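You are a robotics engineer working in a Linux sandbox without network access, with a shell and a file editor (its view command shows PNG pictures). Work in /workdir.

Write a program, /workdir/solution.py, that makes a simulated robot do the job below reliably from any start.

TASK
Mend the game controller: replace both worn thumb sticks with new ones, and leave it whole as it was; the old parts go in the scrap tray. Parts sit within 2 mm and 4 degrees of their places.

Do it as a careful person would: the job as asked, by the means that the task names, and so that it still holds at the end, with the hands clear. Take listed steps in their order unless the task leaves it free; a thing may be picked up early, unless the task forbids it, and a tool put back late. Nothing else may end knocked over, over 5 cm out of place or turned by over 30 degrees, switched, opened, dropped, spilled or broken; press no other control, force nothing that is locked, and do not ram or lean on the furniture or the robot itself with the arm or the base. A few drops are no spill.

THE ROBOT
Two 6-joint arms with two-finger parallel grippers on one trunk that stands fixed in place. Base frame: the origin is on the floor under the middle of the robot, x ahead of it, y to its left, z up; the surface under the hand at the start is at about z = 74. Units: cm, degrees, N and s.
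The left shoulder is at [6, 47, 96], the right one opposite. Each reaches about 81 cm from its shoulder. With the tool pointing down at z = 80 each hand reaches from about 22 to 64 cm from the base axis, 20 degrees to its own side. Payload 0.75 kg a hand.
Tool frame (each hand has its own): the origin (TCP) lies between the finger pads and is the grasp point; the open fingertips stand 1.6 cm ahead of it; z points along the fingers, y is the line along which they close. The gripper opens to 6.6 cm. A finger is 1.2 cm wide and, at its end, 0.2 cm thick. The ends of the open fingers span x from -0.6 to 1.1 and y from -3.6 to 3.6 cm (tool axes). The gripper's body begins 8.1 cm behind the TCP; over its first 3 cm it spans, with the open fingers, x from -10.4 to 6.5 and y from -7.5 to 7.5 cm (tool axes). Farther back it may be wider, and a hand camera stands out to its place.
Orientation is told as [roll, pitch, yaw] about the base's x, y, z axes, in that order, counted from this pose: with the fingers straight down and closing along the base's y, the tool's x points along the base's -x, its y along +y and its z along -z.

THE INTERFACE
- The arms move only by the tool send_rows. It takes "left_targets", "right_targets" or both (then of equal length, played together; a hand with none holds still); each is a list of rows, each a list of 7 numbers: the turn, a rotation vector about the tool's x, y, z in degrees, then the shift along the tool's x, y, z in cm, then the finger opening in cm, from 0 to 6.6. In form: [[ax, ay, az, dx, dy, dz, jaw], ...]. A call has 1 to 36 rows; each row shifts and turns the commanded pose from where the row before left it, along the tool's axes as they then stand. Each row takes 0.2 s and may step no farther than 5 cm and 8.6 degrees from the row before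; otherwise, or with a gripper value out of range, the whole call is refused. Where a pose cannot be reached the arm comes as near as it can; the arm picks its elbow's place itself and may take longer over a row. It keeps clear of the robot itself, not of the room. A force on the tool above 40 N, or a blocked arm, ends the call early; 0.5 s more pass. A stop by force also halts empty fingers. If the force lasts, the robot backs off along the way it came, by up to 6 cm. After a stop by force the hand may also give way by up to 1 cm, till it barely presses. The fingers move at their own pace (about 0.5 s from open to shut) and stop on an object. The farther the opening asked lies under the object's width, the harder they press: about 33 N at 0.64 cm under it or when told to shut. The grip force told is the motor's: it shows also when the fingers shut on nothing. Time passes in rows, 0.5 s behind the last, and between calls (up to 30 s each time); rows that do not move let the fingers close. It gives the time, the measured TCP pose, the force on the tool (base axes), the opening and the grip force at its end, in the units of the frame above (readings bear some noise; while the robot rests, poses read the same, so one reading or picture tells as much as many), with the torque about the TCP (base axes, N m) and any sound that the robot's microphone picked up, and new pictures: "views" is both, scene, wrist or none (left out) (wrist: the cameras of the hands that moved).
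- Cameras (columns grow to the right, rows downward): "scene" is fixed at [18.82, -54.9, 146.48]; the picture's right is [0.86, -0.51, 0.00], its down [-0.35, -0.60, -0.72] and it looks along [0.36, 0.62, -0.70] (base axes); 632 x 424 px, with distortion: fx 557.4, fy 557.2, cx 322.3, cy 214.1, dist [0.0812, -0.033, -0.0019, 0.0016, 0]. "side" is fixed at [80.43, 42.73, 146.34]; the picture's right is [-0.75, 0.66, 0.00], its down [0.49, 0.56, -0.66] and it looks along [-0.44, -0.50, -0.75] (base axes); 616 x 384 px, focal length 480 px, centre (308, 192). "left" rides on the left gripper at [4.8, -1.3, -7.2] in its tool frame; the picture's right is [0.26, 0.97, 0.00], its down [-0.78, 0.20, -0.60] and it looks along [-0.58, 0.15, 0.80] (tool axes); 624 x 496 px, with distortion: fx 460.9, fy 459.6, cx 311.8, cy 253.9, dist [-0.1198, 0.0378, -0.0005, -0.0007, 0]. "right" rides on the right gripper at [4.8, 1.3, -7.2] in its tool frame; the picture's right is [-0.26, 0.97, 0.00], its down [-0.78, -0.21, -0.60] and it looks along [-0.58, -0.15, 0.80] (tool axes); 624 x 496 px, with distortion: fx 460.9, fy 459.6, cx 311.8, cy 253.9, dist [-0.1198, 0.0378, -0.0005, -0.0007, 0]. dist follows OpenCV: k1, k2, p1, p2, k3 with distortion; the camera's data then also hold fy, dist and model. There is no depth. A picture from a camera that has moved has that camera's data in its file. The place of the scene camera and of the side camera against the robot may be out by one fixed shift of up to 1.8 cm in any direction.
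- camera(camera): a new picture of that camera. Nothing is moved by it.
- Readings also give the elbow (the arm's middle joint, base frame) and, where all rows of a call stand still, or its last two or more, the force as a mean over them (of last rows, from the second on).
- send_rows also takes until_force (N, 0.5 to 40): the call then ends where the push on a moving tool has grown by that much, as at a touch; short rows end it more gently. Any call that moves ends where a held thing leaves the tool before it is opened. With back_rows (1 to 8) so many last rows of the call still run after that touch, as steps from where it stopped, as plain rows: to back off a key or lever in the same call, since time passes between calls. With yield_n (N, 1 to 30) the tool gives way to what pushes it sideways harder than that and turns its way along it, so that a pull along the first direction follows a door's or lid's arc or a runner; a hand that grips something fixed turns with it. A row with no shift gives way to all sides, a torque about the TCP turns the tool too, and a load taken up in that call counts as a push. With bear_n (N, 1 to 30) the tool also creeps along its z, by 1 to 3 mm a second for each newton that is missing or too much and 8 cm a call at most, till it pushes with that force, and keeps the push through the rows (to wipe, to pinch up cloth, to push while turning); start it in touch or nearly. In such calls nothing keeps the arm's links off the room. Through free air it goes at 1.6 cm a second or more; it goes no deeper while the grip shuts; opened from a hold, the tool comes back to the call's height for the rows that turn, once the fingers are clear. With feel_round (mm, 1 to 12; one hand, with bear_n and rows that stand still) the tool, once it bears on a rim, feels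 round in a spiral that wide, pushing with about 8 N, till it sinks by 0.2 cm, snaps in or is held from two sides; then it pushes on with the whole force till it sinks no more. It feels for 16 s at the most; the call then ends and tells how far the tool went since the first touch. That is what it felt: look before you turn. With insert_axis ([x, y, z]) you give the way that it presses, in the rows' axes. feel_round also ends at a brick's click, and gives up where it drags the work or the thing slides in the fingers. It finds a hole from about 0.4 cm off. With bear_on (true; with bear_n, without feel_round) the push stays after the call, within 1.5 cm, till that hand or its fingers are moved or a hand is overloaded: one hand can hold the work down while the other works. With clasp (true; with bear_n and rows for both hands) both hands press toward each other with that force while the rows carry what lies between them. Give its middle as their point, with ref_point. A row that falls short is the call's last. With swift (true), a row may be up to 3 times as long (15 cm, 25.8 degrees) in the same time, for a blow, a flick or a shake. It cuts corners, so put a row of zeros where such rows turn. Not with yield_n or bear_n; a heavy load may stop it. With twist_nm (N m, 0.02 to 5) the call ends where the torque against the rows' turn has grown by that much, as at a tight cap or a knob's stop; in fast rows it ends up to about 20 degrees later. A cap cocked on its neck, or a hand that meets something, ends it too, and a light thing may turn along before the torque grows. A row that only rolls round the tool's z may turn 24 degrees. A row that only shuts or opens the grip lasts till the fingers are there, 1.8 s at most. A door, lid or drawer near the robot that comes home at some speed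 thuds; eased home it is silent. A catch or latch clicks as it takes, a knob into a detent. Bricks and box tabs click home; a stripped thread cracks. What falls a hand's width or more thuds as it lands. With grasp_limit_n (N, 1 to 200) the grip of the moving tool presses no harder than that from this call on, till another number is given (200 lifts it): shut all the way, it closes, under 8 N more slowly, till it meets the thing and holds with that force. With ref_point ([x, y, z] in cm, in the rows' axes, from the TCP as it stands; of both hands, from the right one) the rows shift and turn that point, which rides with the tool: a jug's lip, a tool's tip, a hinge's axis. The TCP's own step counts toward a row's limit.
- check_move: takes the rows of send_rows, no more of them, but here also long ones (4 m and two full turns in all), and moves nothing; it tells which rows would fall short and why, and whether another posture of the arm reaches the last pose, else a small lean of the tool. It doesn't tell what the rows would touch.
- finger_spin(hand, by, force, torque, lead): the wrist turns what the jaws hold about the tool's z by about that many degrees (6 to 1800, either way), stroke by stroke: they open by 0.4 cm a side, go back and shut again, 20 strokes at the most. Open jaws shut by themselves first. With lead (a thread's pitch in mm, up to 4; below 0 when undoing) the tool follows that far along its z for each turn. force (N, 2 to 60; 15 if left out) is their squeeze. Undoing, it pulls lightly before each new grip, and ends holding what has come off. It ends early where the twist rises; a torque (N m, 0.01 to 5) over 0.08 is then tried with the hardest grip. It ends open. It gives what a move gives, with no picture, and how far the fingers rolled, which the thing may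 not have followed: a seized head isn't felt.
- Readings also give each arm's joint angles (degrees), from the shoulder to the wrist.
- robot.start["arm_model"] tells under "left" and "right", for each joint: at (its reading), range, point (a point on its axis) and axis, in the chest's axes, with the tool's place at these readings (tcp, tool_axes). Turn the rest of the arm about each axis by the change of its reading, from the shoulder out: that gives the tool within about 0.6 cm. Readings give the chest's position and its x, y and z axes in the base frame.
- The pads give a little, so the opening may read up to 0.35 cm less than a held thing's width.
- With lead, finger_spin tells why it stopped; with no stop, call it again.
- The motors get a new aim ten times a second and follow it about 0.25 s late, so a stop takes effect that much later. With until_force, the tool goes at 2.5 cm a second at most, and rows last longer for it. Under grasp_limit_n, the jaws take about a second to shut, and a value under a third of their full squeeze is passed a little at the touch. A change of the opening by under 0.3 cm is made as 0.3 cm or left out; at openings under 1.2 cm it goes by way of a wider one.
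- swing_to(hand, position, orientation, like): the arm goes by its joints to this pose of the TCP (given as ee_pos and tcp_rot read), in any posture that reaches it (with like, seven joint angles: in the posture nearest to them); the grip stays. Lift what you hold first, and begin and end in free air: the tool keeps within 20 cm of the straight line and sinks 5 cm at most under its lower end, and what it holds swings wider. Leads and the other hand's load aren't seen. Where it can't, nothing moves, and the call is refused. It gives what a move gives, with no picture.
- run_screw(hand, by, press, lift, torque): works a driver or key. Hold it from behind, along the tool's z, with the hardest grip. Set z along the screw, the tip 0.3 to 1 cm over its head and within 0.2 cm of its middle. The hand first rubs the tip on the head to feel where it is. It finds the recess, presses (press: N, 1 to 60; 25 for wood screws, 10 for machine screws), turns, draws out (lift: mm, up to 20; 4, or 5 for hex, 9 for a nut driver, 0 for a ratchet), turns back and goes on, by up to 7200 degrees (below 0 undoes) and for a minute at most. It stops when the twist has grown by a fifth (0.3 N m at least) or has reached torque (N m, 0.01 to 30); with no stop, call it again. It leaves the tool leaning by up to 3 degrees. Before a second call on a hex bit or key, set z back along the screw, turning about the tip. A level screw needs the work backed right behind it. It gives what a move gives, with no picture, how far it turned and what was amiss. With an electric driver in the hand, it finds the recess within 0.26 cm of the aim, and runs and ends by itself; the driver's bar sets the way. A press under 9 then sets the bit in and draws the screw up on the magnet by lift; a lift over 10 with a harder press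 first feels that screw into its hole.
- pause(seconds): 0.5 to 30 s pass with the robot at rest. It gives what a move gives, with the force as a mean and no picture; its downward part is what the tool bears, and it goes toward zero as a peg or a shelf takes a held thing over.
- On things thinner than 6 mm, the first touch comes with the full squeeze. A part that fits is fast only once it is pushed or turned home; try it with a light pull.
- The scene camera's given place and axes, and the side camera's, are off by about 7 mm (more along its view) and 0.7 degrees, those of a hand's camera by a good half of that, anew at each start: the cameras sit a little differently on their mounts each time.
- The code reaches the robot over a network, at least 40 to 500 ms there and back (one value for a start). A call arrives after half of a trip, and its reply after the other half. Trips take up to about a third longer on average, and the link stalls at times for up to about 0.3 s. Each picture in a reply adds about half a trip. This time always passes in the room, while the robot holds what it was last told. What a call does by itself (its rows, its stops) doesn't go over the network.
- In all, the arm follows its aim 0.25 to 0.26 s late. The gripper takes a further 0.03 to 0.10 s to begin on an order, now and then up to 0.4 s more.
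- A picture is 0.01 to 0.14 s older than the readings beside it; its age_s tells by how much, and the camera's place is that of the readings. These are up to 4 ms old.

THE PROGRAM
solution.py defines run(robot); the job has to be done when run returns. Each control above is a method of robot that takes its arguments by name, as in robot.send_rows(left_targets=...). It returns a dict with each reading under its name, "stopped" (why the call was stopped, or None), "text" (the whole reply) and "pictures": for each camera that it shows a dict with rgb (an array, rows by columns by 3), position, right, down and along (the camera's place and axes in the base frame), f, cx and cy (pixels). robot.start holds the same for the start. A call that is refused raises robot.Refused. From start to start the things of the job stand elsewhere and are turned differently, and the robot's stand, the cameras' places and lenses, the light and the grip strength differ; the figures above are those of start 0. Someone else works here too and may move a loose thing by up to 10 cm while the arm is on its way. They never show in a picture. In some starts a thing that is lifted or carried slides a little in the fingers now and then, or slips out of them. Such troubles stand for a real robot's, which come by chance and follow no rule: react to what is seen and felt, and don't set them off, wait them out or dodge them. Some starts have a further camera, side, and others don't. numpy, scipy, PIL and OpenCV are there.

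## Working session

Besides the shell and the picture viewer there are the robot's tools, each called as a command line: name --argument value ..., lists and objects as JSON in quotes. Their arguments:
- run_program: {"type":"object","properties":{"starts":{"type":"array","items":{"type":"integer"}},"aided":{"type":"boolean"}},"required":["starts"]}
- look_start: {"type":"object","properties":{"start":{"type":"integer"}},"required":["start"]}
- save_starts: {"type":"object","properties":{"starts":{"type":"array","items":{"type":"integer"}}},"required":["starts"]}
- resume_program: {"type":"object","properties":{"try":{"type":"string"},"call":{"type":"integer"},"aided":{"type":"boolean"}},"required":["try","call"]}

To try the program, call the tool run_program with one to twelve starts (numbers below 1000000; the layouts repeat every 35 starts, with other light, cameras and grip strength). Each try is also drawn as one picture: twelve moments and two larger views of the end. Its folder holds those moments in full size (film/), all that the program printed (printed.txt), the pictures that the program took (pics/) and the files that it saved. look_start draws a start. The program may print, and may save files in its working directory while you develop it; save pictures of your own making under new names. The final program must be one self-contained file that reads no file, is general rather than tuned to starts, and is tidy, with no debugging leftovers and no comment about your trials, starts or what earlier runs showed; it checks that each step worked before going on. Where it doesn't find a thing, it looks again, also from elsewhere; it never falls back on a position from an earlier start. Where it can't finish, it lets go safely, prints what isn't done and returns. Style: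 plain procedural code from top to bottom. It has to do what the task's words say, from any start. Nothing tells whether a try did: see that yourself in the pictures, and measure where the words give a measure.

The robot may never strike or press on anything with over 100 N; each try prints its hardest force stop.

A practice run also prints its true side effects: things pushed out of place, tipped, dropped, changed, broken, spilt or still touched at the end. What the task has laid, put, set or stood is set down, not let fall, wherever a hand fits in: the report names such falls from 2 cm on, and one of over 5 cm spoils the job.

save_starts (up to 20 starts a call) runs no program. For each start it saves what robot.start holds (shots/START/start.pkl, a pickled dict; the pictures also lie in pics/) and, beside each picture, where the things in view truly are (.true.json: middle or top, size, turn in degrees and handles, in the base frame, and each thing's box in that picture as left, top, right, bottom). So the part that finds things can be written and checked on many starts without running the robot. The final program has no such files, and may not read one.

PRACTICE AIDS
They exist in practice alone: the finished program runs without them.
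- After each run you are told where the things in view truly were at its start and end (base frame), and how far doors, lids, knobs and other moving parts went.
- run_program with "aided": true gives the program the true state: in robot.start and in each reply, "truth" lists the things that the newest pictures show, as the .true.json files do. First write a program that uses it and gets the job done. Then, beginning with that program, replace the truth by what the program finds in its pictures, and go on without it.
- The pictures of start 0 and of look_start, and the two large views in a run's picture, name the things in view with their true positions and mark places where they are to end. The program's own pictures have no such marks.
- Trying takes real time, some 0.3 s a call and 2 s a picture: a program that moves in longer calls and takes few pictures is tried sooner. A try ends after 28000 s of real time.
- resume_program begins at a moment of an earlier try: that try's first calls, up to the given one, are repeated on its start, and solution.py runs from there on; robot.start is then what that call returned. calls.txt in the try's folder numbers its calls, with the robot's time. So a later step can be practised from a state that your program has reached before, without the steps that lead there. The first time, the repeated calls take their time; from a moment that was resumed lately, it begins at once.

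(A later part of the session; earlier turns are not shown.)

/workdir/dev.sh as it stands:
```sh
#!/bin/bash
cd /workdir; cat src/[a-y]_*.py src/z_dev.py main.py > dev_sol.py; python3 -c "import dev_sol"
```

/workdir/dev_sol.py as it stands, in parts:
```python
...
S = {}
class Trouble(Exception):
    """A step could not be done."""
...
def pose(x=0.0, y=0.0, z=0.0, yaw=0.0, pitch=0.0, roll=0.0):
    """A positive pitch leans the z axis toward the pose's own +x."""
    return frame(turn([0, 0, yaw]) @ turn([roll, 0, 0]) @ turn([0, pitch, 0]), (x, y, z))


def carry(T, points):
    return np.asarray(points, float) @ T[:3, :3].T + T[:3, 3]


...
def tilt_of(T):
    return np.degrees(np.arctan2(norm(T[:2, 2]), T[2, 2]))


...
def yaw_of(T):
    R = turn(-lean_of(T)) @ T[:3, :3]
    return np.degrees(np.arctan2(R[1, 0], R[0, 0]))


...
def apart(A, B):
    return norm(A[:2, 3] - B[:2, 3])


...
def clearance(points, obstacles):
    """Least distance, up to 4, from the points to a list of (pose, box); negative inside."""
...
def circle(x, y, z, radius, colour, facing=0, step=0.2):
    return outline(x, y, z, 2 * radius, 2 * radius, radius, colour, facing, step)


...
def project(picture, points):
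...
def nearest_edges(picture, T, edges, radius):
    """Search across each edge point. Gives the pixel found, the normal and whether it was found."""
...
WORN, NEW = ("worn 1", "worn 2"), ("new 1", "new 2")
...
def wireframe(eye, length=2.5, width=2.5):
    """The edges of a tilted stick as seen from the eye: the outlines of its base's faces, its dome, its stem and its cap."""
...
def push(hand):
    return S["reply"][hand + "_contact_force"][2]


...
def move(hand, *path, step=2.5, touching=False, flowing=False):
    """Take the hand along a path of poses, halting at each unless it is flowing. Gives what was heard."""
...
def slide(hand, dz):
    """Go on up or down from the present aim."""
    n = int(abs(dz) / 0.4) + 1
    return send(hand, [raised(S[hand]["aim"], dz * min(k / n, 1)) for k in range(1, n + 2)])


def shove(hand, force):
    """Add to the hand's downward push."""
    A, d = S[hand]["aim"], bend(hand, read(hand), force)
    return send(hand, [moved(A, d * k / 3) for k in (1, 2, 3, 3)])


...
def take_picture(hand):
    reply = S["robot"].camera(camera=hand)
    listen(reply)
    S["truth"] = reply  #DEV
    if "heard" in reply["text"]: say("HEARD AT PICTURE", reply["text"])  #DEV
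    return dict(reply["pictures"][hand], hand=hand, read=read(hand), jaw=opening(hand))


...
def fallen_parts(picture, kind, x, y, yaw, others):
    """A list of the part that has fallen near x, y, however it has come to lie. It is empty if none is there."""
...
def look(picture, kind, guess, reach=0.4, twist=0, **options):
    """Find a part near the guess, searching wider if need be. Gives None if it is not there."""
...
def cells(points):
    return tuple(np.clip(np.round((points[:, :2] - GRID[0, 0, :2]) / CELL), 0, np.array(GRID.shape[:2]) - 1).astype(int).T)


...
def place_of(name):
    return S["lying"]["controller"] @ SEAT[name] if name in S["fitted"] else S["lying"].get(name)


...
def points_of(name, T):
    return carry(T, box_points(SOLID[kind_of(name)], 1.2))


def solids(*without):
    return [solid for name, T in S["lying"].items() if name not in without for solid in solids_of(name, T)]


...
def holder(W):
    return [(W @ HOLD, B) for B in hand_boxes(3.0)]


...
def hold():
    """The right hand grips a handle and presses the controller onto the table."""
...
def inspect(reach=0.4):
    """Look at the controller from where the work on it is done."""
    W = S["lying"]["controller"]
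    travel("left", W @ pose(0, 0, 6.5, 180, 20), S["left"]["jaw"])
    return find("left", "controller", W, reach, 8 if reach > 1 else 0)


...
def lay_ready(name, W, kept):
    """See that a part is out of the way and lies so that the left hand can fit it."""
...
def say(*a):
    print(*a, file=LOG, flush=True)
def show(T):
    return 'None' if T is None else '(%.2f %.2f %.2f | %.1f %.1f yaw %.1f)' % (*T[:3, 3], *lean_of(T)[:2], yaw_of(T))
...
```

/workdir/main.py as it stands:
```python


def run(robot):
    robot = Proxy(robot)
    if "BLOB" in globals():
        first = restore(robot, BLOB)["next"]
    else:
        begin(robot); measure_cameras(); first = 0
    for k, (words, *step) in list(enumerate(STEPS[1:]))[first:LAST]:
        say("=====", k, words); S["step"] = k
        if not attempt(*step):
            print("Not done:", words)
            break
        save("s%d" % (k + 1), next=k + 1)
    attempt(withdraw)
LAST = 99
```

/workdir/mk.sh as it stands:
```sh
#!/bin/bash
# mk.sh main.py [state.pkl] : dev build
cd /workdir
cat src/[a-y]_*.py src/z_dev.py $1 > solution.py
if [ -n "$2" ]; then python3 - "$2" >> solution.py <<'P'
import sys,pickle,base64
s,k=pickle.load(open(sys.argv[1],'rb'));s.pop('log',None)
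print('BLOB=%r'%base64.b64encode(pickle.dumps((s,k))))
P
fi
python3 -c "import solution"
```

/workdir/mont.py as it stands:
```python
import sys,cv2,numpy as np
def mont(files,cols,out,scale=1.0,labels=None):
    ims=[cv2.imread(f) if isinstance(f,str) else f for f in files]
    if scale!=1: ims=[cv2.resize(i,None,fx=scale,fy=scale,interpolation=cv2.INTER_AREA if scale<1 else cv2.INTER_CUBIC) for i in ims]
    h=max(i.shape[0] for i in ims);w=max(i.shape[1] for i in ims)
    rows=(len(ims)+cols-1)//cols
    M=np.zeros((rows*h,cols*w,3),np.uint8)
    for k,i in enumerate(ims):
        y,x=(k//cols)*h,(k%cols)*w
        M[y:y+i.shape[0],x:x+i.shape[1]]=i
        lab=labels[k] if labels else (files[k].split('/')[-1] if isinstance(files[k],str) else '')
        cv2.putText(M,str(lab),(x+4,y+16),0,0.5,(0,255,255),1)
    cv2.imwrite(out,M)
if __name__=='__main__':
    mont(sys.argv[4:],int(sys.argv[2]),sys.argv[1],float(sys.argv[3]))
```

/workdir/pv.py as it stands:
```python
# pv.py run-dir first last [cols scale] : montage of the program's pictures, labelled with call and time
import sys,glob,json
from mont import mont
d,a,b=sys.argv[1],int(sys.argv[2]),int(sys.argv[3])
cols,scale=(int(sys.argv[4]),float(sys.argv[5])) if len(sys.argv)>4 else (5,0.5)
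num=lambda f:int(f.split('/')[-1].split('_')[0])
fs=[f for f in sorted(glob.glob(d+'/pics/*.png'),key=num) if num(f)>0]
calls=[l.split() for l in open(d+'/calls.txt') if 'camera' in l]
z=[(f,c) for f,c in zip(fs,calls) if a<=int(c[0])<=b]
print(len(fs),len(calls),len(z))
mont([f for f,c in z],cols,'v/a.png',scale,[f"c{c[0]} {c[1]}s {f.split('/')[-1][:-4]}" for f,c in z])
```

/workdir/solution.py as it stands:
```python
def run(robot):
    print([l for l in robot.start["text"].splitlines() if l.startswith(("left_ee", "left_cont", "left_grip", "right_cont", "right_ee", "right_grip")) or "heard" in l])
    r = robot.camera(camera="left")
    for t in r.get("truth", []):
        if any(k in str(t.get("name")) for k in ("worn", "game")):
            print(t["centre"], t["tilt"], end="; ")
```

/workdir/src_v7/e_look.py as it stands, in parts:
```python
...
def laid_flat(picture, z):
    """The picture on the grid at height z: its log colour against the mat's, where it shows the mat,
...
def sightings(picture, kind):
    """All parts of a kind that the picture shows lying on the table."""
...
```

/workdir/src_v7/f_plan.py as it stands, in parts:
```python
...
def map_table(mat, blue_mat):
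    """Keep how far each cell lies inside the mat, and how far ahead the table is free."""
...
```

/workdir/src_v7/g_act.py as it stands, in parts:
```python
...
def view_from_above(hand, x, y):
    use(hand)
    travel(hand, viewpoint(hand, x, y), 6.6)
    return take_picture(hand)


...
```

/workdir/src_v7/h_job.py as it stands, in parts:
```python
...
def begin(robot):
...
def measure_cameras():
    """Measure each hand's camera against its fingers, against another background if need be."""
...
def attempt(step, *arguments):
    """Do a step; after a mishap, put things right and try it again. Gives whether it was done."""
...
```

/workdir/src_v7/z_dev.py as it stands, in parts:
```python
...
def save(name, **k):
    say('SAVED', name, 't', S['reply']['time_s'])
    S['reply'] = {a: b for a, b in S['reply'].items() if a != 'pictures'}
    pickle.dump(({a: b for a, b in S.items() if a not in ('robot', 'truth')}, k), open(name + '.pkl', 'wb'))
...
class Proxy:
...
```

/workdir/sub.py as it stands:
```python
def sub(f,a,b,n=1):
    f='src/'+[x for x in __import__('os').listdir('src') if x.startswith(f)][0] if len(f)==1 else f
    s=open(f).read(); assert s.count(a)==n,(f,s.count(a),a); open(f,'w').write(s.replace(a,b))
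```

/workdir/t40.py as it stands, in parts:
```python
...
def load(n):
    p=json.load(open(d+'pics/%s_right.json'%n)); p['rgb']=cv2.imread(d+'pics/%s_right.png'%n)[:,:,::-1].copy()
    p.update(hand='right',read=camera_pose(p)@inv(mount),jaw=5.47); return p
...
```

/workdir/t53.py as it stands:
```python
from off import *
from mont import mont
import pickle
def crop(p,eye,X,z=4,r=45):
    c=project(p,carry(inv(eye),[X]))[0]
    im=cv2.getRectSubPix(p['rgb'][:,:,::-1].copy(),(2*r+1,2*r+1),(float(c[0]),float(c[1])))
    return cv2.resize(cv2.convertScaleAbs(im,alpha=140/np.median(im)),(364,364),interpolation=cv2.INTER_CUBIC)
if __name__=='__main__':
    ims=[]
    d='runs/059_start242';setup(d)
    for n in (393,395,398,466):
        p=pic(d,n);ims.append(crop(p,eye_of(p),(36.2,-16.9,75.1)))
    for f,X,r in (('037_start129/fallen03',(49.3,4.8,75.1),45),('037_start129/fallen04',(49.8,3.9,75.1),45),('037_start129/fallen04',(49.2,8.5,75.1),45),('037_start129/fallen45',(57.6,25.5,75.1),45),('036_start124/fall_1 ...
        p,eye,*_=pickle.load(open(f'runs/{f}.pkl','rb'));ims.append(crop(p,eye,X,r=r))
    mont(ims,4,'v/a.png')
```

```bash
cd /workdir && python3 - <<'E'
from sub import sub
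sub('h', '''        slide("left", 0.25)
    raise Trouble(f"the {S['left']['load']} does not come loose")
''', '''        slide("left", 0.25)
    move("left", start, step=0.3, touching=True)
    for force in (16, 2):
        shove("left", force - push("left"))
    raise Trouble(f"the {S['left']['load']} does not come loose")
''')
sub('h', '''Give up if it binds,
    so that the controller rises with it: at once the first time, later with each new try."""''',
'''If it binds, so that the controller
    rises with it, press both down again and give up: at once the first time, later with each new try."""''')
sub('h', '''def take_off(name):
    """Pull a part off the controller and lay it on the mat."""
    if name not in S["fitted"]:
        return
    hold()
''', '''def check_seats():
    """See that the worn sticks still stand in their seats."""
    S["left"]["jaw"] = 6.6
    inspect()
    picture = take_picture("left")
    for name in sorted(S["fitted"]):
        seat = place_of(name)
        T = look(picture, "worn", seat, askew=4)
        say("SEAT", name, show(None if T is None else inv(seat) @ T))  #DEV
        if T is None or apart(T, seat) > 0.8:
            S["fitted"].remove(name)
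            S["fallen"].add(name)
            S["lying"][name] = seat
            raise Trouble(f"the {name} has left its seat")


def take_off(name):
    """Pull a part off the controller and lay it on the mat."""
    if name not in S["fitted"]:
        return
    hold()
    if name in WORN and S["caught"] < len(S["fitted"]):
        check_seats()
''')
sub('f', '''        return [middle @ pose(yaw=yaw) @ pose(-pitch / 80, pitch=pitch) for pitch in (20, 0, -20) for yaw in (90, -90)]
''', '''        return [middle @ pose(yaw=yaw) @ pose(-pitch / 80, 0, 0.17 * (abs(pitch) > 20), 0, pitch)
                for pitch in (20, 0, -20, 37, -37) for yaw in (90, -90)]
''')
sub('e', '''(4, [pose(z=1.2, yaw=a, pitch=101) for a in range(0, 360, 12)]),''', '''(4, [pose(z=1.2, yaw=a, pitch=101) for a in range(0, 360, 12)]),
                             (2, [pose(z=2.6, yaw=a, pitch=101) for a in range(0, 360, 12)]),''')
E
./dev.sh
cat > t60.py <<'E'
# offline: plate / retainer at far places; is there a plan?
import sys,time,pickle,glob
from dev_sol import *
import dev_sol as P
rng=np.random.default_rng(int(sys.argv[1]))
fs=sorted(glob.glob('runs/051_start*/s7.pkl'))
res=[]
for k in range(int(sys.argv[2])):
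    f=rng.choice(fs)
    s,_=pickle.load(open(f,'rb'));S.clear();S.update(s);S['holding']=True;S.setdefault('tries',0)
    name=rng.choice(['plate','retainer']);W=S['lying']['controller'];A=S['lying'][name]
    for _ in range(300):
        a=rng.uniform(0,2*np.pi);r=rng.uniform(6,10)
        T=pose(A[0,3]+r*np.cos(a),A[1,3]+r*np.sin(a),A[2,3],yaw_of(A)+rng.uniform(-30,30))
        p=points_of(name,T)
        if clearance(p,solids(name))>0.5 and S['mat'][cells(p)].min()>0: break
    S['lying'][name]=T;t=time.time();out=[]
    def shift(name,plan,value):
        if value<-2: raise Trouble('none %.1f'%value)
        out.append('%s p%.0f %.1f'%(plan[0],tilt_of(plan[1]),value));S['lying'][name]=plan[2]
    P.shift=shift
    try: lay_ready(name,W,holder(W))
    except Trouble as e: out.append(str(e).upper())
    print(f[9:-7],name,'from %.0f to (%.0f %.0f yaw %.0f) %.0f'%(norm(A[:2,3]-(6,47)),*T[:2,3],yaw_of(T),norm(T[:2,3]-(6,47))),out,'%.0fs'%(time.time()-t),flush=True)
E
nproc; ls runs/051_start*/s7.pkl | wc -l; for k in 1 2 3; do timeout 500 python3 t60.py $k 40 > o$k.txt 2>&1 & done; wait; cat o1.txt o2.txt o3.txt | sort -k9 -n | tail -50; grep -c NONE o?.txt
```

```text
2
12
start204 retainer from 60 to (55 2 yaw -100) 67 ['left p37 0.4'] 1s
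start205 retainer from 53 to (51 13 yaw -100) 56 [] 0s
start210 retainer from 58 to (57 14 yaw -100) 61 [] 0s
start201 plate from 42 to (38 32 yaw -98) 35 [] 0s
start200 plate from 41 to (40 25 yaw -97) 40 [] 0s
start210 retainer from 58 to (51 14 yaw -97) 56 [] 0s
start201 retainer from 50 to (53 18 yaw -96) 55 [] 0s
start203 retainer from 33 to (28 21 yaw -95) 34 [] 0s
start206 plate from 28 to (22 25 yaw -95) 27 ['left p37 0.5'] 1s
start204 retainer from 60 to (59 4 yaw -94) 69 ['NONE -2.2'] 0s
start211 plate from 45 to (46 31 yaw -94) 43 [] 0s
start201 plate from 42 to (38 31 yaw -93) 36 [] 0s
start204 retainer from 60 to (58 9 yaw -93) 64 ['left p37 0.4'] 1s
start210 retainer from 58 to (51 22 yaw -93) 52 ['left p20 0.6'] 0s
start202 plate from 51 to (46 18 yaw -92) 50 [] 0s
start204 retainer from 60 to (58 8 yaw -90) 64 ['left p37 0.4'] 1s
start201 plate from 42 to (39 35 yaw -89) 35 [] 0s
start211 plate from 45 to (51 30 yaw -89) 48 [] 0s
start201 retainer from 50 to (49 20 yaw -88) 51 [] 0s
start200 plate from 41 to (34 12 yaw -87) 45 ['left p20 0.5'] 0s
start202 plate from 51 to (45 21 yaw -87) 47 [] 0s
start201 plate from 42 to (38 32 yaw -86) 35 [] 0s
start202 plate from 51 to (58 24 yaw -86) 57 [] 0s
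start205 retainer from 53 to (51 14 yaw -84) 56 [] 0s
start205 retainer from 53 to (56 12 yaw -83) 61 [] 0s
start202 plate from 51 to (45 23 yaw -82) 46 [] 0s
start205 retainer from 53 to (54 11 yaw -82) 60 [] 0s
start207 plate from 57 to (61 13 yaw -78) 65 [] 0s
start207 plate from 57 to (59 17 yaw -76) 61 [] 0s
start200 plate from 41 to (38 25 yaw -74) 39 [] 0s
start201 plate from 42 to (38 32 yaw -73) 36 [] 0s
start208 retainer from 63 to (53 13 yaw -73) 58 [] 0s
start211 plate from 45 to (48 17 yaw -72) 52 [] 0s
start210 retainer from 58 to (58 12 yaw -71) 63 [] 0s
start210 retainer from 58 to (59 13 yaw -71) 63 [] 0s
start204 retainer from 60 to (56 0 yaw -70) 68 ['left p35 0.5'] 0s
start205 retainer from 53 to (58 18 yaw -65) 59 [] 0s
start200 retainer from 53 to (64 27 yaw -63) 61 [] 0s
start210 retainer from 58 to (54 14 yaw -62) 58 [] 0s
start202 retainer from 44 to (33 24 yaw 144) 36 [] 0s
start202 retainer from 44 to (30 16 yaw 152) 39 [] 0s
start210 plate from 42 to (32 23 yaw 152) 36 [] 0s
start207 retainer from 42 to (35 16 yaw 153) 43 [] 0s
start206 retainer from 38 to (45 29 yaw 156) 43 [] 0s
start209 plate from 41 to (50 22 yaw 159) 50 [] 0s
start209 plate from 41 to (50 25 yaw 159) 49 [] 0s
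start206 retainer from 38 to (45 29 yaw 162) 43 [] 0s
start208 plate from 44 to (34 22 yaw 172) 37 [] 0s
start209 plate from 41 to (50 27 yaw 173) 48 [] 0s
start210 plate from 42 to (46 18 yaw 177) 49 [] 0s
o0.txt:0
o1.txt:1
o2.txt:2
o3.txt:1
```

```bash
cd /workdir && grep -h NONE o[123].txt; grep -h "p37\|p35" o[123].txt; python3 pv.py runs/062_start259 100 280 6 0.4
```

```text
start206 plate from 28 to (24 24 yaw -127) 29 ['NONE -2.2'] 0s
start206 plate from 28 to (23 24 yaw -111) 29 ['NONE -3.2'] 0s
start204 retainer from 60 to (59 4 yaw -94) 69 ['NONE -2.2'] 0s
start206 plate from 28 to (22 25 yaw -101) 27 ['NONE -3.8'] 0s
start206 plate from 28 to (26 21 yaw -127) 33 ['left p35 0.5'] 1s
start211 retainer from 39 to (40 33 yaw -116) 37 ['left p35 0.5'] 0s
start204 retainer from 60 to (58 9 yaw -93) 64 ['left p37 0.4'] 1s
start206 plate from 28 to (22 25 yaw -95) 27 ['left p37 0.5'] 1s
start204 retainer from 60 to (56 0 yaw -70) 68 ['left p35 0.5'] 0s
start204 retainer from 60 to (58 8 yaw -90) 64 ['left p37 0.4'] 1s
start202 plate from 51 to (57 20 yaw -123) 58 ['left p35 0.5'] 1s
start204 retainer from 60 to (55 2 yaw -100) 67 ['left p37 0.4'] 1s
84 84 51
```

View /workdir/v/a.png

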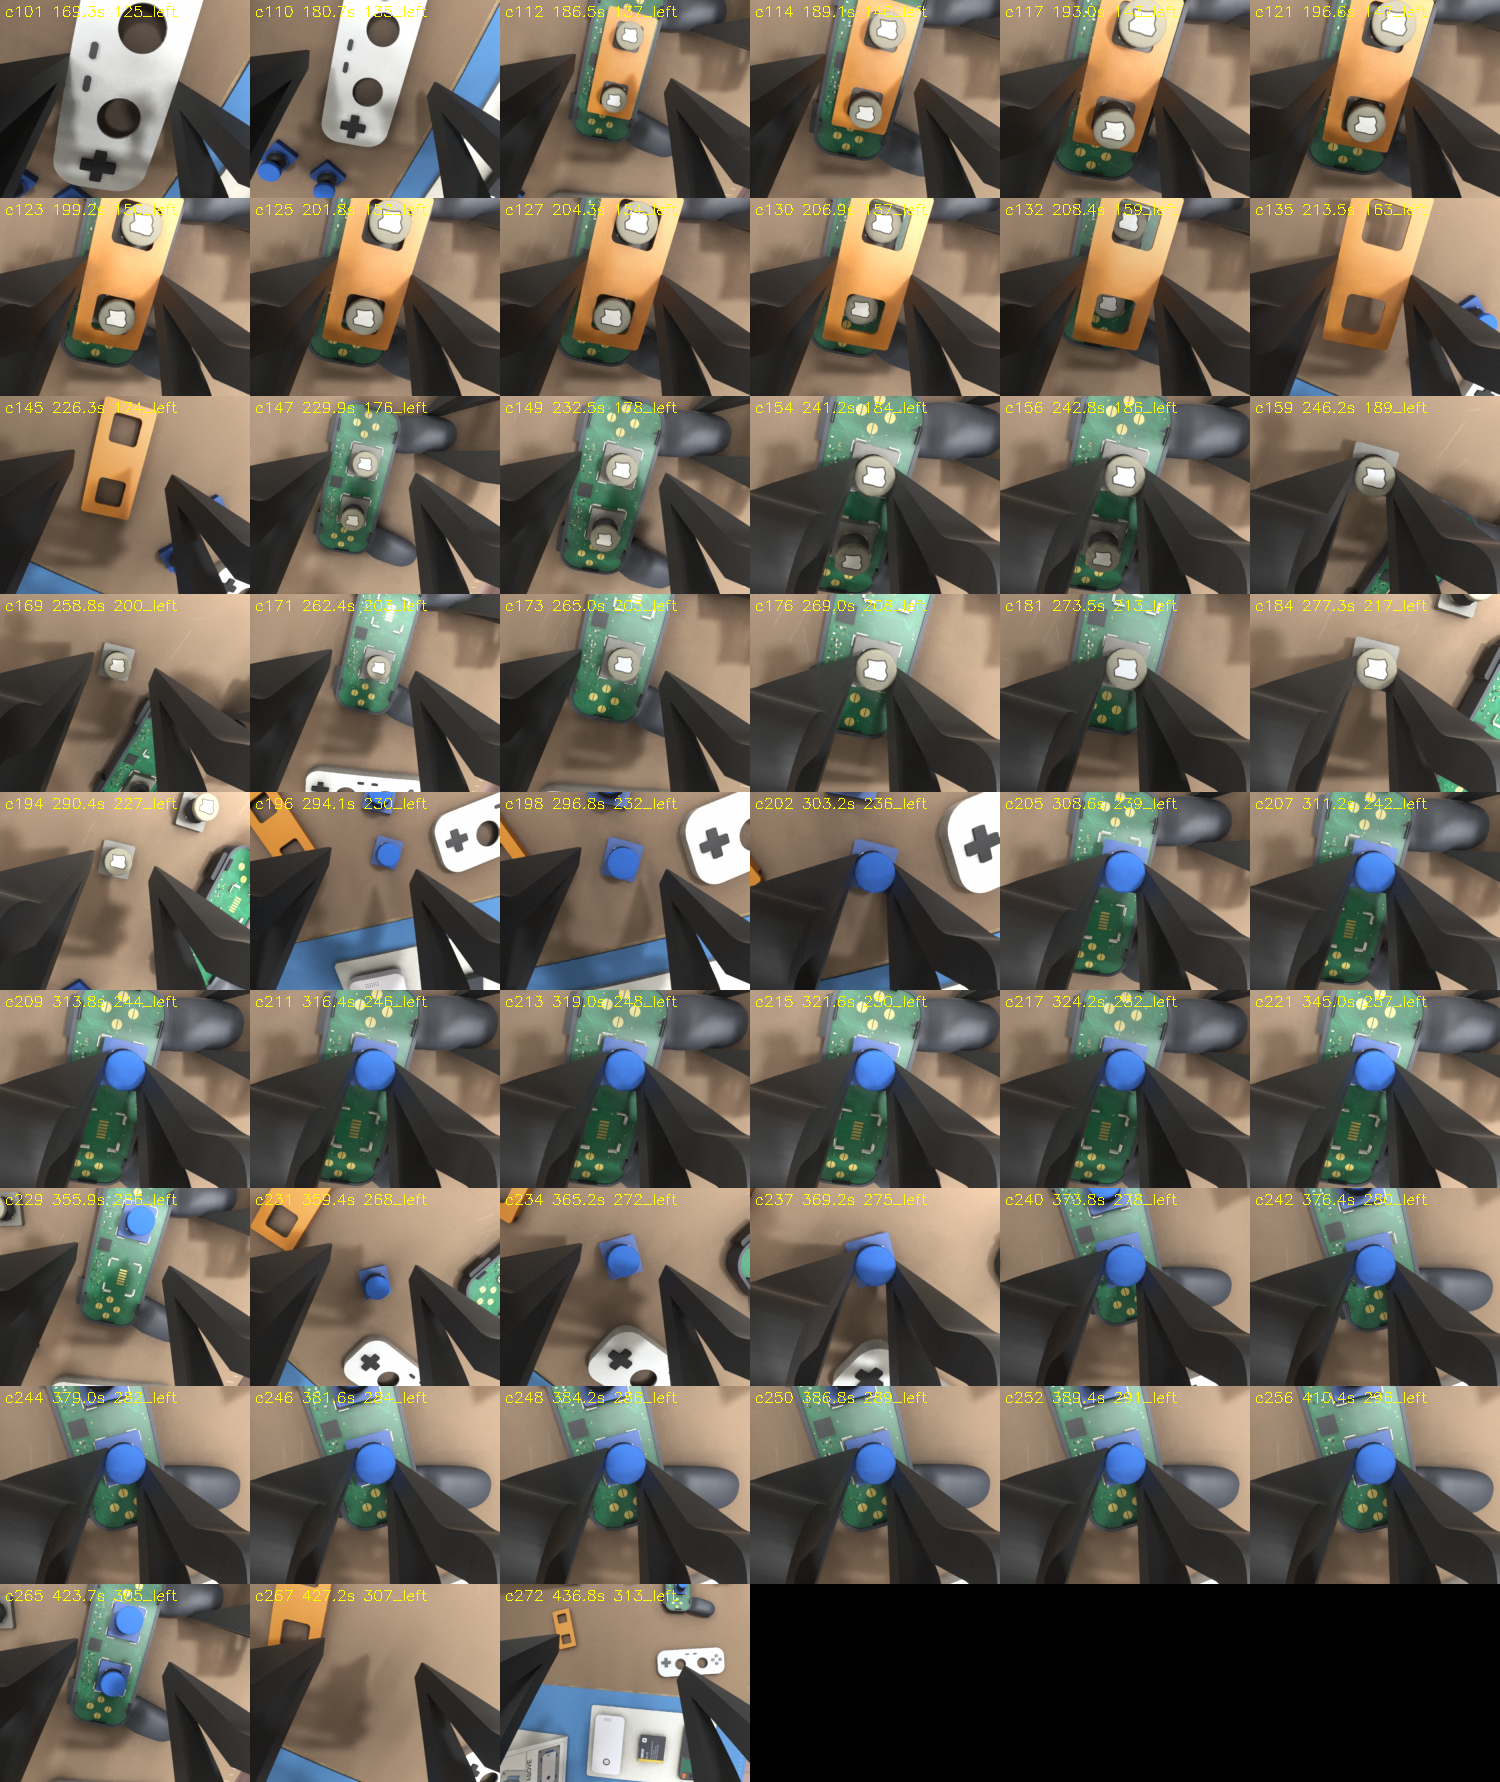

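```bash
cd /workdir && python3 - <<'E'
from sub import sub
sub('f', '(20, 0, -20, 37, -37)', '(20, 0, -20, 39, -39)')
E
cat > mr.py <<'E'


CASES = {259: dict(lying={"controller": (47.2, 14.8, -86), "retainer": (72.7, 27.4, -73), "plate": (45.4, 32.1, -171), "worn 1": (59.8, 14.8, -72), "worn 2": (56.6, 8.5, -73), "tray": (58.8, -12, -90)},
                   fitted={"new 1", "new 2"}, caught=2, home=(48.5, 15, -61), first="put the retainer on"),
         249: dict(lying={"controller": (38.8, 0.5, -104), "retainer": (51.8, 17.2, -103), "plate": (44.1, 17.1, -103), "worn 1": (48.7, 0.7, -87), "new 1": (50.2, 9.2, 103), "new 2": (27.2, 7.3, -131), "tray": (43.8, -22, -90)},
                   fitted={"worn 2"}, caught=0, home=(36.1, 3, -129), first="take the worn 2 off")}


def run(robot):
    robot = Proxy(robot); c = CASES[CASE]
    begin(robot); measure_cameras()
    right, left = ([view_from_above(hand, *place) for place in SWEEP[hand][:7]] for hand in HANDS[::-1])
    for p in right + left: sightings(p, "tray")
    at = lambda n, x, y, a: pose(x, y, TABLE, a) @ pose(0, 2.37 * (n == "controller"))
    S["lying"] = {n: at(n, *v) for n, v in c["lying"].items()}
    S.update(fitted=set(c["fitted"]), caught=c["caught"], home=at("controller", *c["home"]))
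    map_table(*np.any([laid_flat(picture, 0)[1:] for picture in right + left], axis=0))
    first = [w for w, *_ in STEPS[1:]].index(c["first"])
    save("s%d" % first, next=first)
    for k, (words, *step) in list(enumerate(STEPS[1:]))[first:first + MORE]:
        say("=====", k, words); S["step"] = k
        if not attempt(*step):
            print("Not done:", words)
            break
        save("s%d" % (k + 1), next=k + 1)
    attempt(withdraw)
CASE = 249
MORE = 1
E
./mk.sh mr.py
```

```text
(no output)
```

resume_program --try "062_start249" --call 480 --aided true

```text
start 249: the program ran to its end; ended at 1434 s after 116 calls; force stops 0; side effects: none; picture: runs/068_start249/film.png
truly, at the start (base frame, cm): game controller middle [36.1, 3.0, 75.1], turned -129.0 degrees; new thumb stick middle [50.2, 9.2, 75.3], turned 103.0 degrees; new thumb stick middle [39.1, -11.0, 75.3], turned -33.0 degrees; stick retainer middle [37.7, 1.7, 75.7], turned -129.0 degrees; controller faceplate middle [37.9, 1.5, 76.1], turned -129.0 degrees; worn thumb stick middle [39.1, 3.5, 76.6], turned -129.0 degrees; worn thumb stick middle [36.3, -0.1, 76.6], turned -129.0 degrees; scrap top [43.8, -22.0, 74.4], turned -90.0 degrees; scrap tray middle [43.8, -22.0, 75.4], turned -90.0 degrees; controller leaflet middle [65.9, -5.6, 87.3], turned -91.0 degrees; cloth tray middle [36.8, -45.0, 75.1], turned -90.0 degrees; phone frame middle [27.6, 41.0, 75.4], turned -90.0 degrees
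truly, at the end (base frame, cm): game controller middle [39.0, 0.6, 75.1], turned -105.0 degrees; new thumb stick middle [50.2, 9.2, 75.3], turned 103.0 degrees; new thumb stick middle [27.2, 7.3, 75.3], turned -131.0 degrees; stick retainer middle [51.8, 17.2, 74.4], turned -103.0 degrees; controller faceplate middle [44.1, 17.1, 74.6], turned -103.0 degrees; worn thumb stick middle [41.7, 2.5, 76.4], turned 76.0 degrees; worn thumb stick middle [48.7, 0.7, 75.3], turned -87.0 degrees; scrap top [43.8, -22.0, 74.4], turned -90.0 degrees; flat battery middle [36.8, 41.0, 75.4], turned -90.0 degrees; phone frame middle [27.6, 41.0, 75.4], turned -90.0 degrees; large parts rest middle [36.8, 41.0, 74.9], turned -90.0 degrees; cloth tray middle [36.8, -45.0, 75.1], turned -90.0 degrees; phone back shell middle [46.0, 41.0, 75.5], turned -90.0 degrees; scrap tray middle [43.8, -22.0, 75.4], turned -90.0 degrees; phone leaflet middle [64.7, 61.5, 87.3], turned -90.0 degrees
Trouble: the worn 2 has left its seat.
Trouble: the worn 2 was not found.
Trouble: there is no way to move the controller.
Trouble: there is no way to move the controller.
Trouble: there is no way to move the controller.
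Trouble: there is no way to move the controller.
Trouble: there is no way to move the controller.
Trouble: there is no way to move the controller.
Trouble: there is no way to move the controller.
Trouble: there is no way to move the controller.
Not done: take the worn 2 off
```

```bash
cd /workdir; ls runs/068_start249 | tr '\n' ' '; grep -n "SEAT\|FALLEN\|TROUBLE\|SHIFT\|TRUTH worn" runs/068_start249/log.txt | cut -c1-200 | head -90
```

```text
calls.txt fallen01.pkl fallen02.pkl fallen03.pkl fallen04.pkl fallen05.pkl fallen06.pkl fallen07.pkl fallen08.pkl fallen09.pkl fallen10.pkl fallen11.pkl fallen12.pkl fallen13.pkl fallen14.pkl fallen15.pkl fallen16.pkl fallen17.pkl fallen18.pkl fallen19.pkl fallen20.pkl fallen21.pkl fallen22.pkl fallen23.pkl fallen24.pkl fallen25.pkl film film.png log.txt pics printed.txt s4.pkl see001_tray.jpg see002_tray.jpg see003_tray.jpg see004_board.jpg see005_board.jpg see006_board.jpg see007_board.jpg see008_board.jpg see009_worn.jpg see010_worn on board.jpg see011_worn.jpg see012_worn on board.jpg see013_worn.jpg see014_worn on board.jpg see015_worn.jpg see016_worn on board.jpg see017_worn.jpg see018_worn on board.jpg see019_worn.jpg see020_worn on board.jpg see021_worn.jpg see022_worn on board.jpg see023_worn.jpg see024_worn on board.jpg see025_worn.jpg see026_worn on board.jpg see027_worn.jpg see028_worn on board.jpg see029_worn.jpg see030_worn on board.jpg see031_worn.jpg see032_worn on board.jpg see033_worn.jpg see034_worn on board.jpg see035_worn.jpg see036_worn on board.jpg see037_worn.jpg see038_worn on board.jpg see039_worn.jpg see040_worn on board.jpg see041_worn.jpg see042_worn on board.jpg see043_worn.jpg see044_worn on board.jpg see045_worn.jpg see046_worn on board.jpg see047_worn.jpg see048_worn on board.jpg see049_worn.jpg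 see050_worn on board.jpg see051_worn.jpg see052_worn on board.jpg see053_worn.jpg see054_worn on board.jpg see055_worn.jpg see056_worn on board.jpg see057_worn.jpg see058_worn on board.jpg see059_worn.jpg see060_worn on board.jpg see061_worn.jpg see062_worn on board.jpg see063_worn.jpg see064_worn on board.jpg see065_worn.jpg see066_worn on board.jpg see067_worn.jpg see068_worn on board.jpg see069_worn.jpg see070_worn on board.jpg see071_worn.jpg see072_worn on board.jpg see073_worn.jpg see074_worn on board.jpg see075_worn.jpg see076_worn on board.jpg see077_worn.jpg see078_worn on board.jpg see079_worn.jpg see080_worn on board.jpg see081_worn.jpg see082_worn on board.jpg see083_worn.jpg see084_worn on board.jpg see085_worn.jpg see086_worn on board.jpg see087_worn.jpg see088_worn on board.jpg see089_worn.jpg see090_worn on board.jpg see091_worn.jpg see092_worn on board.jpg see093_worn.jpg see094_worn on board.jpg see095_worn.jpg see096_worn on board.jpg see097_worn.jpg see098_worn on board.jpg see099_worn.jpg see100_worn on board.jpg see101_worn.jpg see102_worn on board.jpg see103_worn.jpg see104_worn on board.jpg see105_worn.jpg see106_worn on board.jpg see107_worn.jpg see108_worn on board.jpg see109_worn.jpg see110_worn on board.jpg see111_worn.jpg see112_worn on board.jpg see113_worn.jpg see114_worn on board.jpg see115_worn.jpg see116_worn on board.jpg see117_worn.jpg see118_worn on board.jpg see119_worn.jpg see120_worn on board.jpg solution.py 62:SEAT worn 2 None
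63:TROUBLE the worn 2 has left its seat
69:   TRUTH worn thumb stick [41.7, 2.5, 76.5] 79.0 102 [75.0, 78.1]
70:   TRUTH worn thumb stick [48.7, 0.7, 75.3] -87.0 0 [74.0, 76.5]
94:   FALLEN worn 0.68 (41.08 1.41 75.49 | -99.1 19.5 yaw 77.9)
96:   TRUTH worn thumb stick [41.7, 2.5, 76.4] 76.0 103 [74.9, 78.0]
97:   TRUTH worn thumb stick [48.7, 0.7, 75.3] -87.0 0 [74.0, 76.5]
102:   FALLEN worn 0.61 (49.52 14.68 76.46 | -12.9 24.5 yaw 78.9)
104:   TRUTH worn thumb stick [41.7, 2.5, 76.4] 76.0 103 [74.9, 78.0]
105:   TRUTH worn thumb stick [48.7, 0.7, 75.3] -87.0 0 [74.0, 76.5]
110:   FALLEN worn 0.67 (41.50 1.46 75.45 | -98.3 23.4 yaw 77.5)
112:   TRUTH worn thumb stick [41.7, 2.5, 76.4] 76.0 103 [74.9, 78.0]
113:   TRUTH worn thumb stick [48.7, 0.7, 75.3] -87.0 0 [74.0, 76.5]
126:   FALLEN worn 0.53 (41.60 -4.43 75.74 | -20.7 13.3 yaw 62.2)
128:   TRUTH worn thumb stick [41.7, 2.5, 76.4] 76.0 103 [74.9, 78.0]
129:   TRUTH worn thumb stick [48.7, 0.7, 75.3] -87.0 0 [74.0, 76.5]
136:   FALLEN worn 0.53 (40.74 -4.96 76.10 | -22.0 -11.7 yaw 177.5)
138:   TRUTH worn thumb stick [41.7, 2.5, 76.4] 76.0 103 [74.9, 78.0]
139:   TRUTH worn thumb stick [48.7, 0.7, 75.3] -87.0 0 [74.0, 76.5]
150:   FALLEN worn 0.58 (50.13 15.16 75.91 | -21.3 10.7 yaw 80.0)
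152:   TRUTH worn thumb stick [41.7, 2.5, 76.4] 76.0 103 [74.9, 78.0]
153:   TRUTH worn thumb stick [48.7, 0.7, 75.3] -87.0 0 [74.0, 76.5]
166:   FALLEN worn 0.49 (51.61 -16.36 75.33 | 2.1 -100.9 yaw -178.6)
168:   TRUTH worn thumb stick [41.7, 2.5, 76.4] 76.0 103 [74.9, 78.0]
169:   TRUTH worn thumb stick [48.7, 0.7, 75.3] -87.0 0 [74.0, 76.5]
176:   FALLEN worn 0.57 (68.20 -2.55 75.92 | -20.2 -18.8 yaw 158.4)
178:   TRUTH worn thumb stick [41.7, 2.5, 76.4] 76.0 103 [74.9, 78.0]
179:   TRUTH worn thumb stick [48.7, 0.7, 75.3] -87.0 0 [74.0, 76.5]
190:   FALLEN worn 0.43 (34.34 34.08 76.29 | -179.9 4.0 yaw 86.6)
192:   TRUTH worn thumb stick [41.7, 2.5, 76.4] 76.0 103 [74.9, 78.0]
193:   TRUTH worn thumb stick [48.7, 0.7, 75.3] -87.0 0 [74.0, 76.5]
204:   FALLEN worn 0.55 (61.79 6.48 76.76 | -15.2 -99.9 yaw 172.0)
206:   TRUTH worn thumb stick [41.7, 2.5, 76.4] 76.0 103 [74.9, 78.0]
207:   TRUTH worn thumb stick [48.7, 0.7, 75.3] -87.0 0 [74.0, 76.5]
220:   FALLEN worn 0.72 (43.79 -11.60 76.32 | 83.9 159.2 yaw -147.7)
222:   TRUTH worn thumb stick [41.7, 2.5, 76.4] 76.0 103 [74.9, 78.0]
223:   TRUTH worn thumb stick [48.7, 0.7, 75.3] -87.0 0 [74.0, 76.5]
236:   FALLEN worn 0.57 (37.94 39.20 76.89 | 0.8 20.8 yaw 3.0)
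238:   TRUTH worn thumb stick [41.7, 2.5, 76.4] 76.0 103 [74.9, 78.0]
239:   TRUTH worn thumb stick [48.7, 0.7, 75.3] -87.0 0 [74.0, 76.5]
250:   FALLEN worn 0.45 (62.50 41.63 76.33 | -177.0 -32.7 yaw 108.5)
252:   TRUTH worn thumb stick [41.7, 2.5, 76.4] 76.0 103 [74.9, 78.0]
253:   TRUTH worn thumb stick [48.7, 0.7, 75.3] -87.0 0 [74.0, 76.5]
254:TROUBLE the worn 2 was not found
260:   TRUTH worn thumb stick [41.7, 2.5, 76.4] 76.0 103 [74.9, 78.0]
261:   TRUTH worn thumb stick [48.7, 0.7, 75.3] -87.0 0 [74.0, 76.5]
274:   FALLEN worn 0.72 (41.20 1.40 75.62 | -98.5 21.8 yaw 78.5)
276:   TRUTH worn thumb stick [41.7, 2.5, 76.4] 76.0 103 [74.9, 78.0]
277:   TRUTH worn thumb stick [48.7, 0.7, 75.3] -87.0 0 [74.0, 76.5]
278:TROUBLE there is no way to move the controller
284:   TRUTH worn thumb stick [41.7, 2.5, 76.4] 76.0 103 [74.9, 78.0]
285:   TRUTH worn thumb stick [48.7, 0.7, 75.3] -87.0 0 [74.0, 76.5]
298:   FALLEN worn 0.70 (41.15 1.37 75.46 | -98.7 21.0 yaw 76.9)
300:   TRUTH worn thumb stick [41.7, 2.5, 76.4] 76.0 103 [74.9, 78.0]
301:   TRUTH worn thumb stick [48.7, 0.7, 75.3] -87.0 0 [74.0, 76.5]
302:TROUBLE there is no way to move the controller
308:   TRUTH worn thumb stick [41.7, 2.5, 76.4] 76.0 103 [74.9, 78.0]
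309:   TRUTH worn thumb stick [48.7, 0.7, 75.3] -87.0 0 [74.0, 76.5]
321:   FALLEN worn 0.69 (41.14 1.42 75.52 | -98.9 20.3 yaw 77.3)
323:   TRUTH worn thumb stick [41.7, 2.5, 76.4] 76.0 103 [74.9, 78.0]
324:   TRUTH worn thumb stick [48.7, 0.7, 75.3] -87.0 0 [74.0, 76.5]
329:   FALLEN worn 0.70 (41.33 1.37 76.41 | -98.6 22.1 yaw 78.4)
331:   TRUTH worn thumb stick [41.7, 2.5, 76.4] 76.0 103 [74.9, 78.0]
332:   TRUTH worn thumb stick [48.7, 0.7, 75.3] -87.0 0 [74.0, 76.5]
345:   FALLEN worn 0.56 (38.24 -16.30 76.94 | -1.9 101.1 yaw 1.2)
347:   TRUTH worn thumb stick [41.7, 2.5, 76.4] 76.0 103 [74.9, 78.0]
348:   TRUTH worn thumb stick [48.7, 0.7, 75.3] -87.0 0 [74.0, 76.5]
355:   FALLEN worn 0.49 (38.72 -4.69 76.25 | 102.3 148.1 yaw -141.2)
357:   TRUTH worn thumb stick [41.7, 2.5, 76.4] 76.0 103 [74.9, 78.0]
358:   TRUTH worn thumb stick [48.7, 0.7, 75.3] -87.0 0 [74.0, 76.5]
363:   FALLEN worn 0.70 (41.61 1.45 75.39 | -98.8 21.0 yaw 76.9)
365:   TRUTH worn thumb stick [41.7, 2.5, 76.4] 76.0 103 [74.9, 78.0]
366:   TRUTH worn thumb stick [48.7, 0.7, 75.3] -87.0 0 [74.0, 76.5]
367:TROUBLE there is no way to move the controller
373:   TRUTH worn thumb stick [41.7, 2.5, 76.4] 76.0 103 [74.9, 78.0]
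374:   TRUTH worn thumb stick [48.7, 0.7, 75.3] -87.0 0 [74.0, 76.5]
387:   FALLEN worn 0.75 (41.18 1.43 75.67 | -98.6 21.6 yaw 76.4)
389:   TRUTH worn thumb stick [41.7, 2.5, 76.4] 76.0 103 [74.9, 78.0]
390:   TRUTH worn thumb stick [48.7, 0.7, 75.3] -87.0 0 [74.0, 76.5]
391:TROUBLE there is no way to move the controller
397:   TRUTH worn thumb stick [41.7, 2.5, 76.4] 76.0 103 [74.9, 78.0]
398:   TRUTH worn thumb stick [48.7, 0.7, 75.3] -87.0 0 [74.0, 76.5]
410:   FALLEN worn 0.72 (41.12 1.44 75.60 | -98.7 21.1 yaw 79.0)
412:   TRUTH worn thumb stick [41.7, 2.5, 76.4] 76.0 103 [74.9, 78.0]
413:   TRUTH worn thumb stick [48.7, 0.7, 75.3] -87.0 0 [74.0, 76.5]
414:TROUBLE there is no way to move the controller
420:   TRUTH worn thumb stick [41.7, 2.5, 76.4] 76.0 103 [74.9, 78.0]
421:   TRUTH worn thumb stick [48.7, 0.7, 75.3] -87.0 0 [74.0, 76.5]
433:   FALLEN worn 0.71 (41.21 1.44 75.67 | -98.7 21.2 yaw 76.7)
435:   TRUTH worn thumb stick [41.7, 2.5, 76.4] 76.0 103 [74.9, 78.0]
```

```bash
cd /workdir && cat t58.py | head -40; cat > t61.py <<'E'
import sys,pickle,glob,time
from dev_sol import *
import dev_sol as P
d=sys.argv[1]
s,_=pickle.load(open(glob.glob(d+'/s*.pkl')[0],'rb'));S.update(s);S.update(offline=True,quiet=True,truth={},tries=1)
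out=[]
for k in map(int,sys.argv[2:]):
    pic,eye,a,fitted,tr=pickle.load(open(f'{d}/fallen{k:02d}.pkl','rb'))
    S['fitted']=fitted;h=pic['hand']
    S[h]['tilt']=(eye@inv(S[h]['eye']))[:3,:3]@pic['read'][:3,:3].T
    t=time.time();r=fallen_parts(pic,*a);sc,T,_=S['last']
    print(k,h,'%.2f'%sc,show(T),len(r),'%.0fs'%(time.time()-t),np.array(S['spots'])[:8,:2].round(1).tolist())
    E=inv(eye)@T;W=wireframe(inv(E)[:3,3]);z=6
    uv=project(pic,carry(E,W[:,:3]));c=uv.mean(0).astype(int);x0,y0=np.clip(c-40,0,[544,416])
    im=cv2.resize(pic['rgb'][y0:y0+80,x0:x0+80,::-1],None,fx=z,fy=z,interpolation=cv2.INTER_CUBIC)
    q,n,ok=nearest_edges(pic,E,W,2);ok&=norm(q-uv,axis=1)<1.2
    for (u,v),g in zip((uv-(x0,y0)+.5)*z,ok): cv2.circle(im,(int(u),int(v)),2,(0,255,0) if g else (0,0,255),-1)
    out.append(im)
cv2.imwrite('v/a.png',np.hstack(out))
E
python3 t61.py runs/068_start249 1 3 14
```

```text
from t54 import *
import sys,random
random.seed(int(sys.argv[1]))
ims=[];labs=[];sc=[]
for d in random.sample(sorted(glob.glob('runs/05[459]_start*')),12):
    setup(d)
    ns=[int(f.split('/')[-1].split('_')[0]) for f in sorted(glob.glob(d+'/pics/*_left.png')+glob.glob(d+'/pics/*_right.png'))][2:12]
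    for n in random.sample(ns,2):
        p=pic(d,n);e=eye_of(p);c=e[:3,3]+e[:3,2]*(74-e[2,3])/e[2,2];t=time.time()
        fallen_parts(p,'worn',c[0],c[1],0,[]);s,T,_=S['last'];print(d,n,'%.2f'%s,show(T),len(S['spots']),'%.0fs'%(time.time()-t),flush=True)
        if s>0: sc.append((s,draw(p,T)))
sc.sort(key=lambda m:-m[0])
mont([m[1] for m in sc[:8]],4,'v/a%s.png'%sys.argv[1],1,['%.2f'%m[0] for m in sc[:8]])
1 left 0.68 (41.08 1.41 75.49 | -99.1 19.5 yaw 77.9) 0 42s [[33.5, -3.2], [49.2, 9.5], [41.5, 3.0], [36.2, 8.2], [40.0, -6.0], [42.5, 11.8], [43.2, 6.5], [43.0, -4.0]]
3 left 0.67 (41.50 1.46 75.45 | -98.3 23.4 yaw 77.5) 0 18s [[27.5, 7.8], [36.0, 8.5], [41.8, 3.2]]
14 left 0.72 (41.20 1.40 75.62 | -98.5 21.8 yaw 78.5) 1 43s [[33.8, -3.2], [49.2, 9.5], [41.8, 3.0], [36.2, 8.2], [42.8, 11.8], [43.2, 6.5], [43.0, -4.0]]
```

View /workdir/v/a.png

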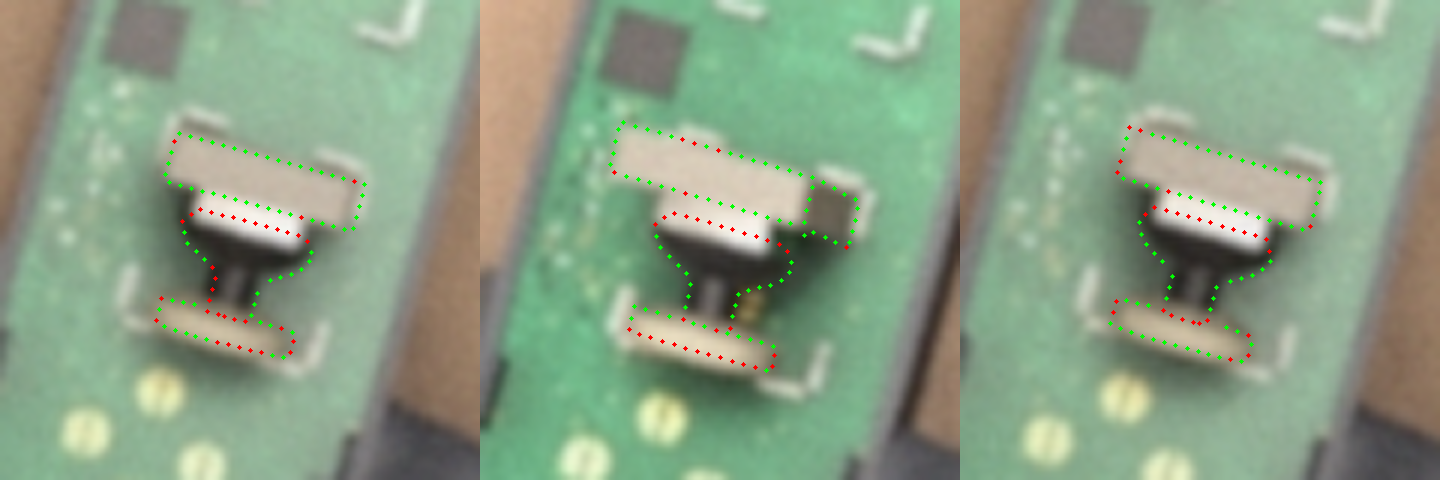

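```bash
cd /workdir && cat t54.py t56.py; ls runs/*/fallen*.pkl | cut -d/ -f2 | uniq -c
```

```text
from t53 import *
import time
def draw(p,T,E=None):
    Tc=inv(eye_of(p))@T;c=project(p,carry(Tc,[(0,0,1.2)]))[0].astype(int)
    E=wireframe(inv(Tc)[:3,3]) if E is None else E
    r=int(2.6*460/norm(Tc[:3,3]));z=360/(2*r+1)
    im=cv2.getRectSubPix(p['rgb'][:,:,::-1].copy(),(2*r+1,2*r+1),(float(c[0]),float(c[1])))
    im=cv2.resize(cv2.convertScaleAbs(im,alpha=130/np.median(im)),(360,360),interpolation=cv2.INTER_CUBIC)
    q,n,ok=nearest_edges(p,Tc,E,3);uv=project(p,carry(Tc,E[:,:3]));ok&=norm(q-uv,axis=1)<1.2
    for (u,v),g in zip((uv-c+r+0.5)*z,ok): cv2.circle(im,(int(u),int(v)),2,(0,255,0) if g else (0,0,255),-1)
    return im
import sys;S["bl"]=float(sys.argv[1]) if len(sys.argv)>1 else 2
if __name__=='__main__':
    ims=[];labs=[]
    for d,cases in (('runs/059_start242',[(n,36,-17,'worn',4) for n in (393,395,398,466)]),('runs/037_start129',[(263,49.8,3.9,'worn',3),(263,49.2,8.5,'new',3),(266,49.2,8.5,'new',3),(269,49.2,8.5,'new',3),(286,48.8,11.3,'new',3),(288,48.8,11.3,'new',3),(291,48.8,11.3,'new',3),(311,48.8,11.3,'new',3)])):
        setup(d)
        for n,x,y,kind,reach in cases:
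            p=pic(d,n,{269:2.3,291:2.3,311:2.3}.get(n,6.6 if 'd242' in d or n>390 else 4.4));t=time.time()
            r=[match(p,kind,pose(x,y,TABLE)@pose(z=1.4,yaw=a,pitch=100),reach,0,[],(15,15,15,3,3,1)) for a in range(0,360,15)]
            r.sort(key=lambda m:-m[0]);other=[m for m in r if norm(gap(m[2],r[0][2])[:3])>40][0]
            print(n,[('%.2f'%m[0],m[1],show(m[2])) for m in (r[0],other)],'%.1fs'%(time.time()-t))
            ims.append(draw(p,r[0][2]));labs.append('%d %.2f'%(n,r[0][0]))
    mont(ims,4,'v/a.png',1,labs)
from t54 import *
ims=[];labs=[]
d='runs/059_start242';setup(d)
def one(p,kind,x,y,others=()):
    t=time.time();fallen_parts(p,kind,x,y,0,list(others));s,T,n=S['last'];print(kind,'%.2f'%s,show(T),[int(np.argmin([norm((q-carry(T,(0,0,1.1)))[:2]) for q in S['spots']])),len(S['spots'])],'%.1fs'%(time.time()-t),flush=True)
    ims.append(draw(p,T));labs.append('%s %.2f'%(kind,s))
for n,x,y in ((393,38,-13),(395,40,-19),(398,33,-15),(466,36,-12)): one(pic(d,n),'worn',x,y)
def frompkl(f):
    p,eye,*r=pickle.load(open(f'runs/{f}.pkl','rb'));h=p['hand'];S[h]['tilt']=eye[:3,:3]@(p['read']@S[h]['eye'])[:3,:3].T;return p
setup('runs/037_start129')
for f,kind,x,y in (('fallen03','worn',49.5,5.6),('fallen04','worn',50.5,5),('fallen04','new',50.5,5),('fallen05','worn',48.6,10),('fallen45','new',57.6,26)): one(frompkl('037_start129/'+f),kind,x,y)
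setup('runs/036_start124')
for f,kind,x,y in (('fall_9_2','new',52,22),('fall_3_1','new',42,21),('fall_3_2','new',42,21)): one(frompkl('036_start124/'+f),kind,x,y)
mont(ims,4,'v/a.png',1,labs)
      8 037_start127
      5 037_start128
     48 037_start129
      8 048_start131
      1 049_start137
      1 056_start224
      4 057_start201
      4 058_start201
      5 060_start143
      1 061_start140
      2 061_start141
      7 061_start144
      2 061_start146
     25 068_start249
```

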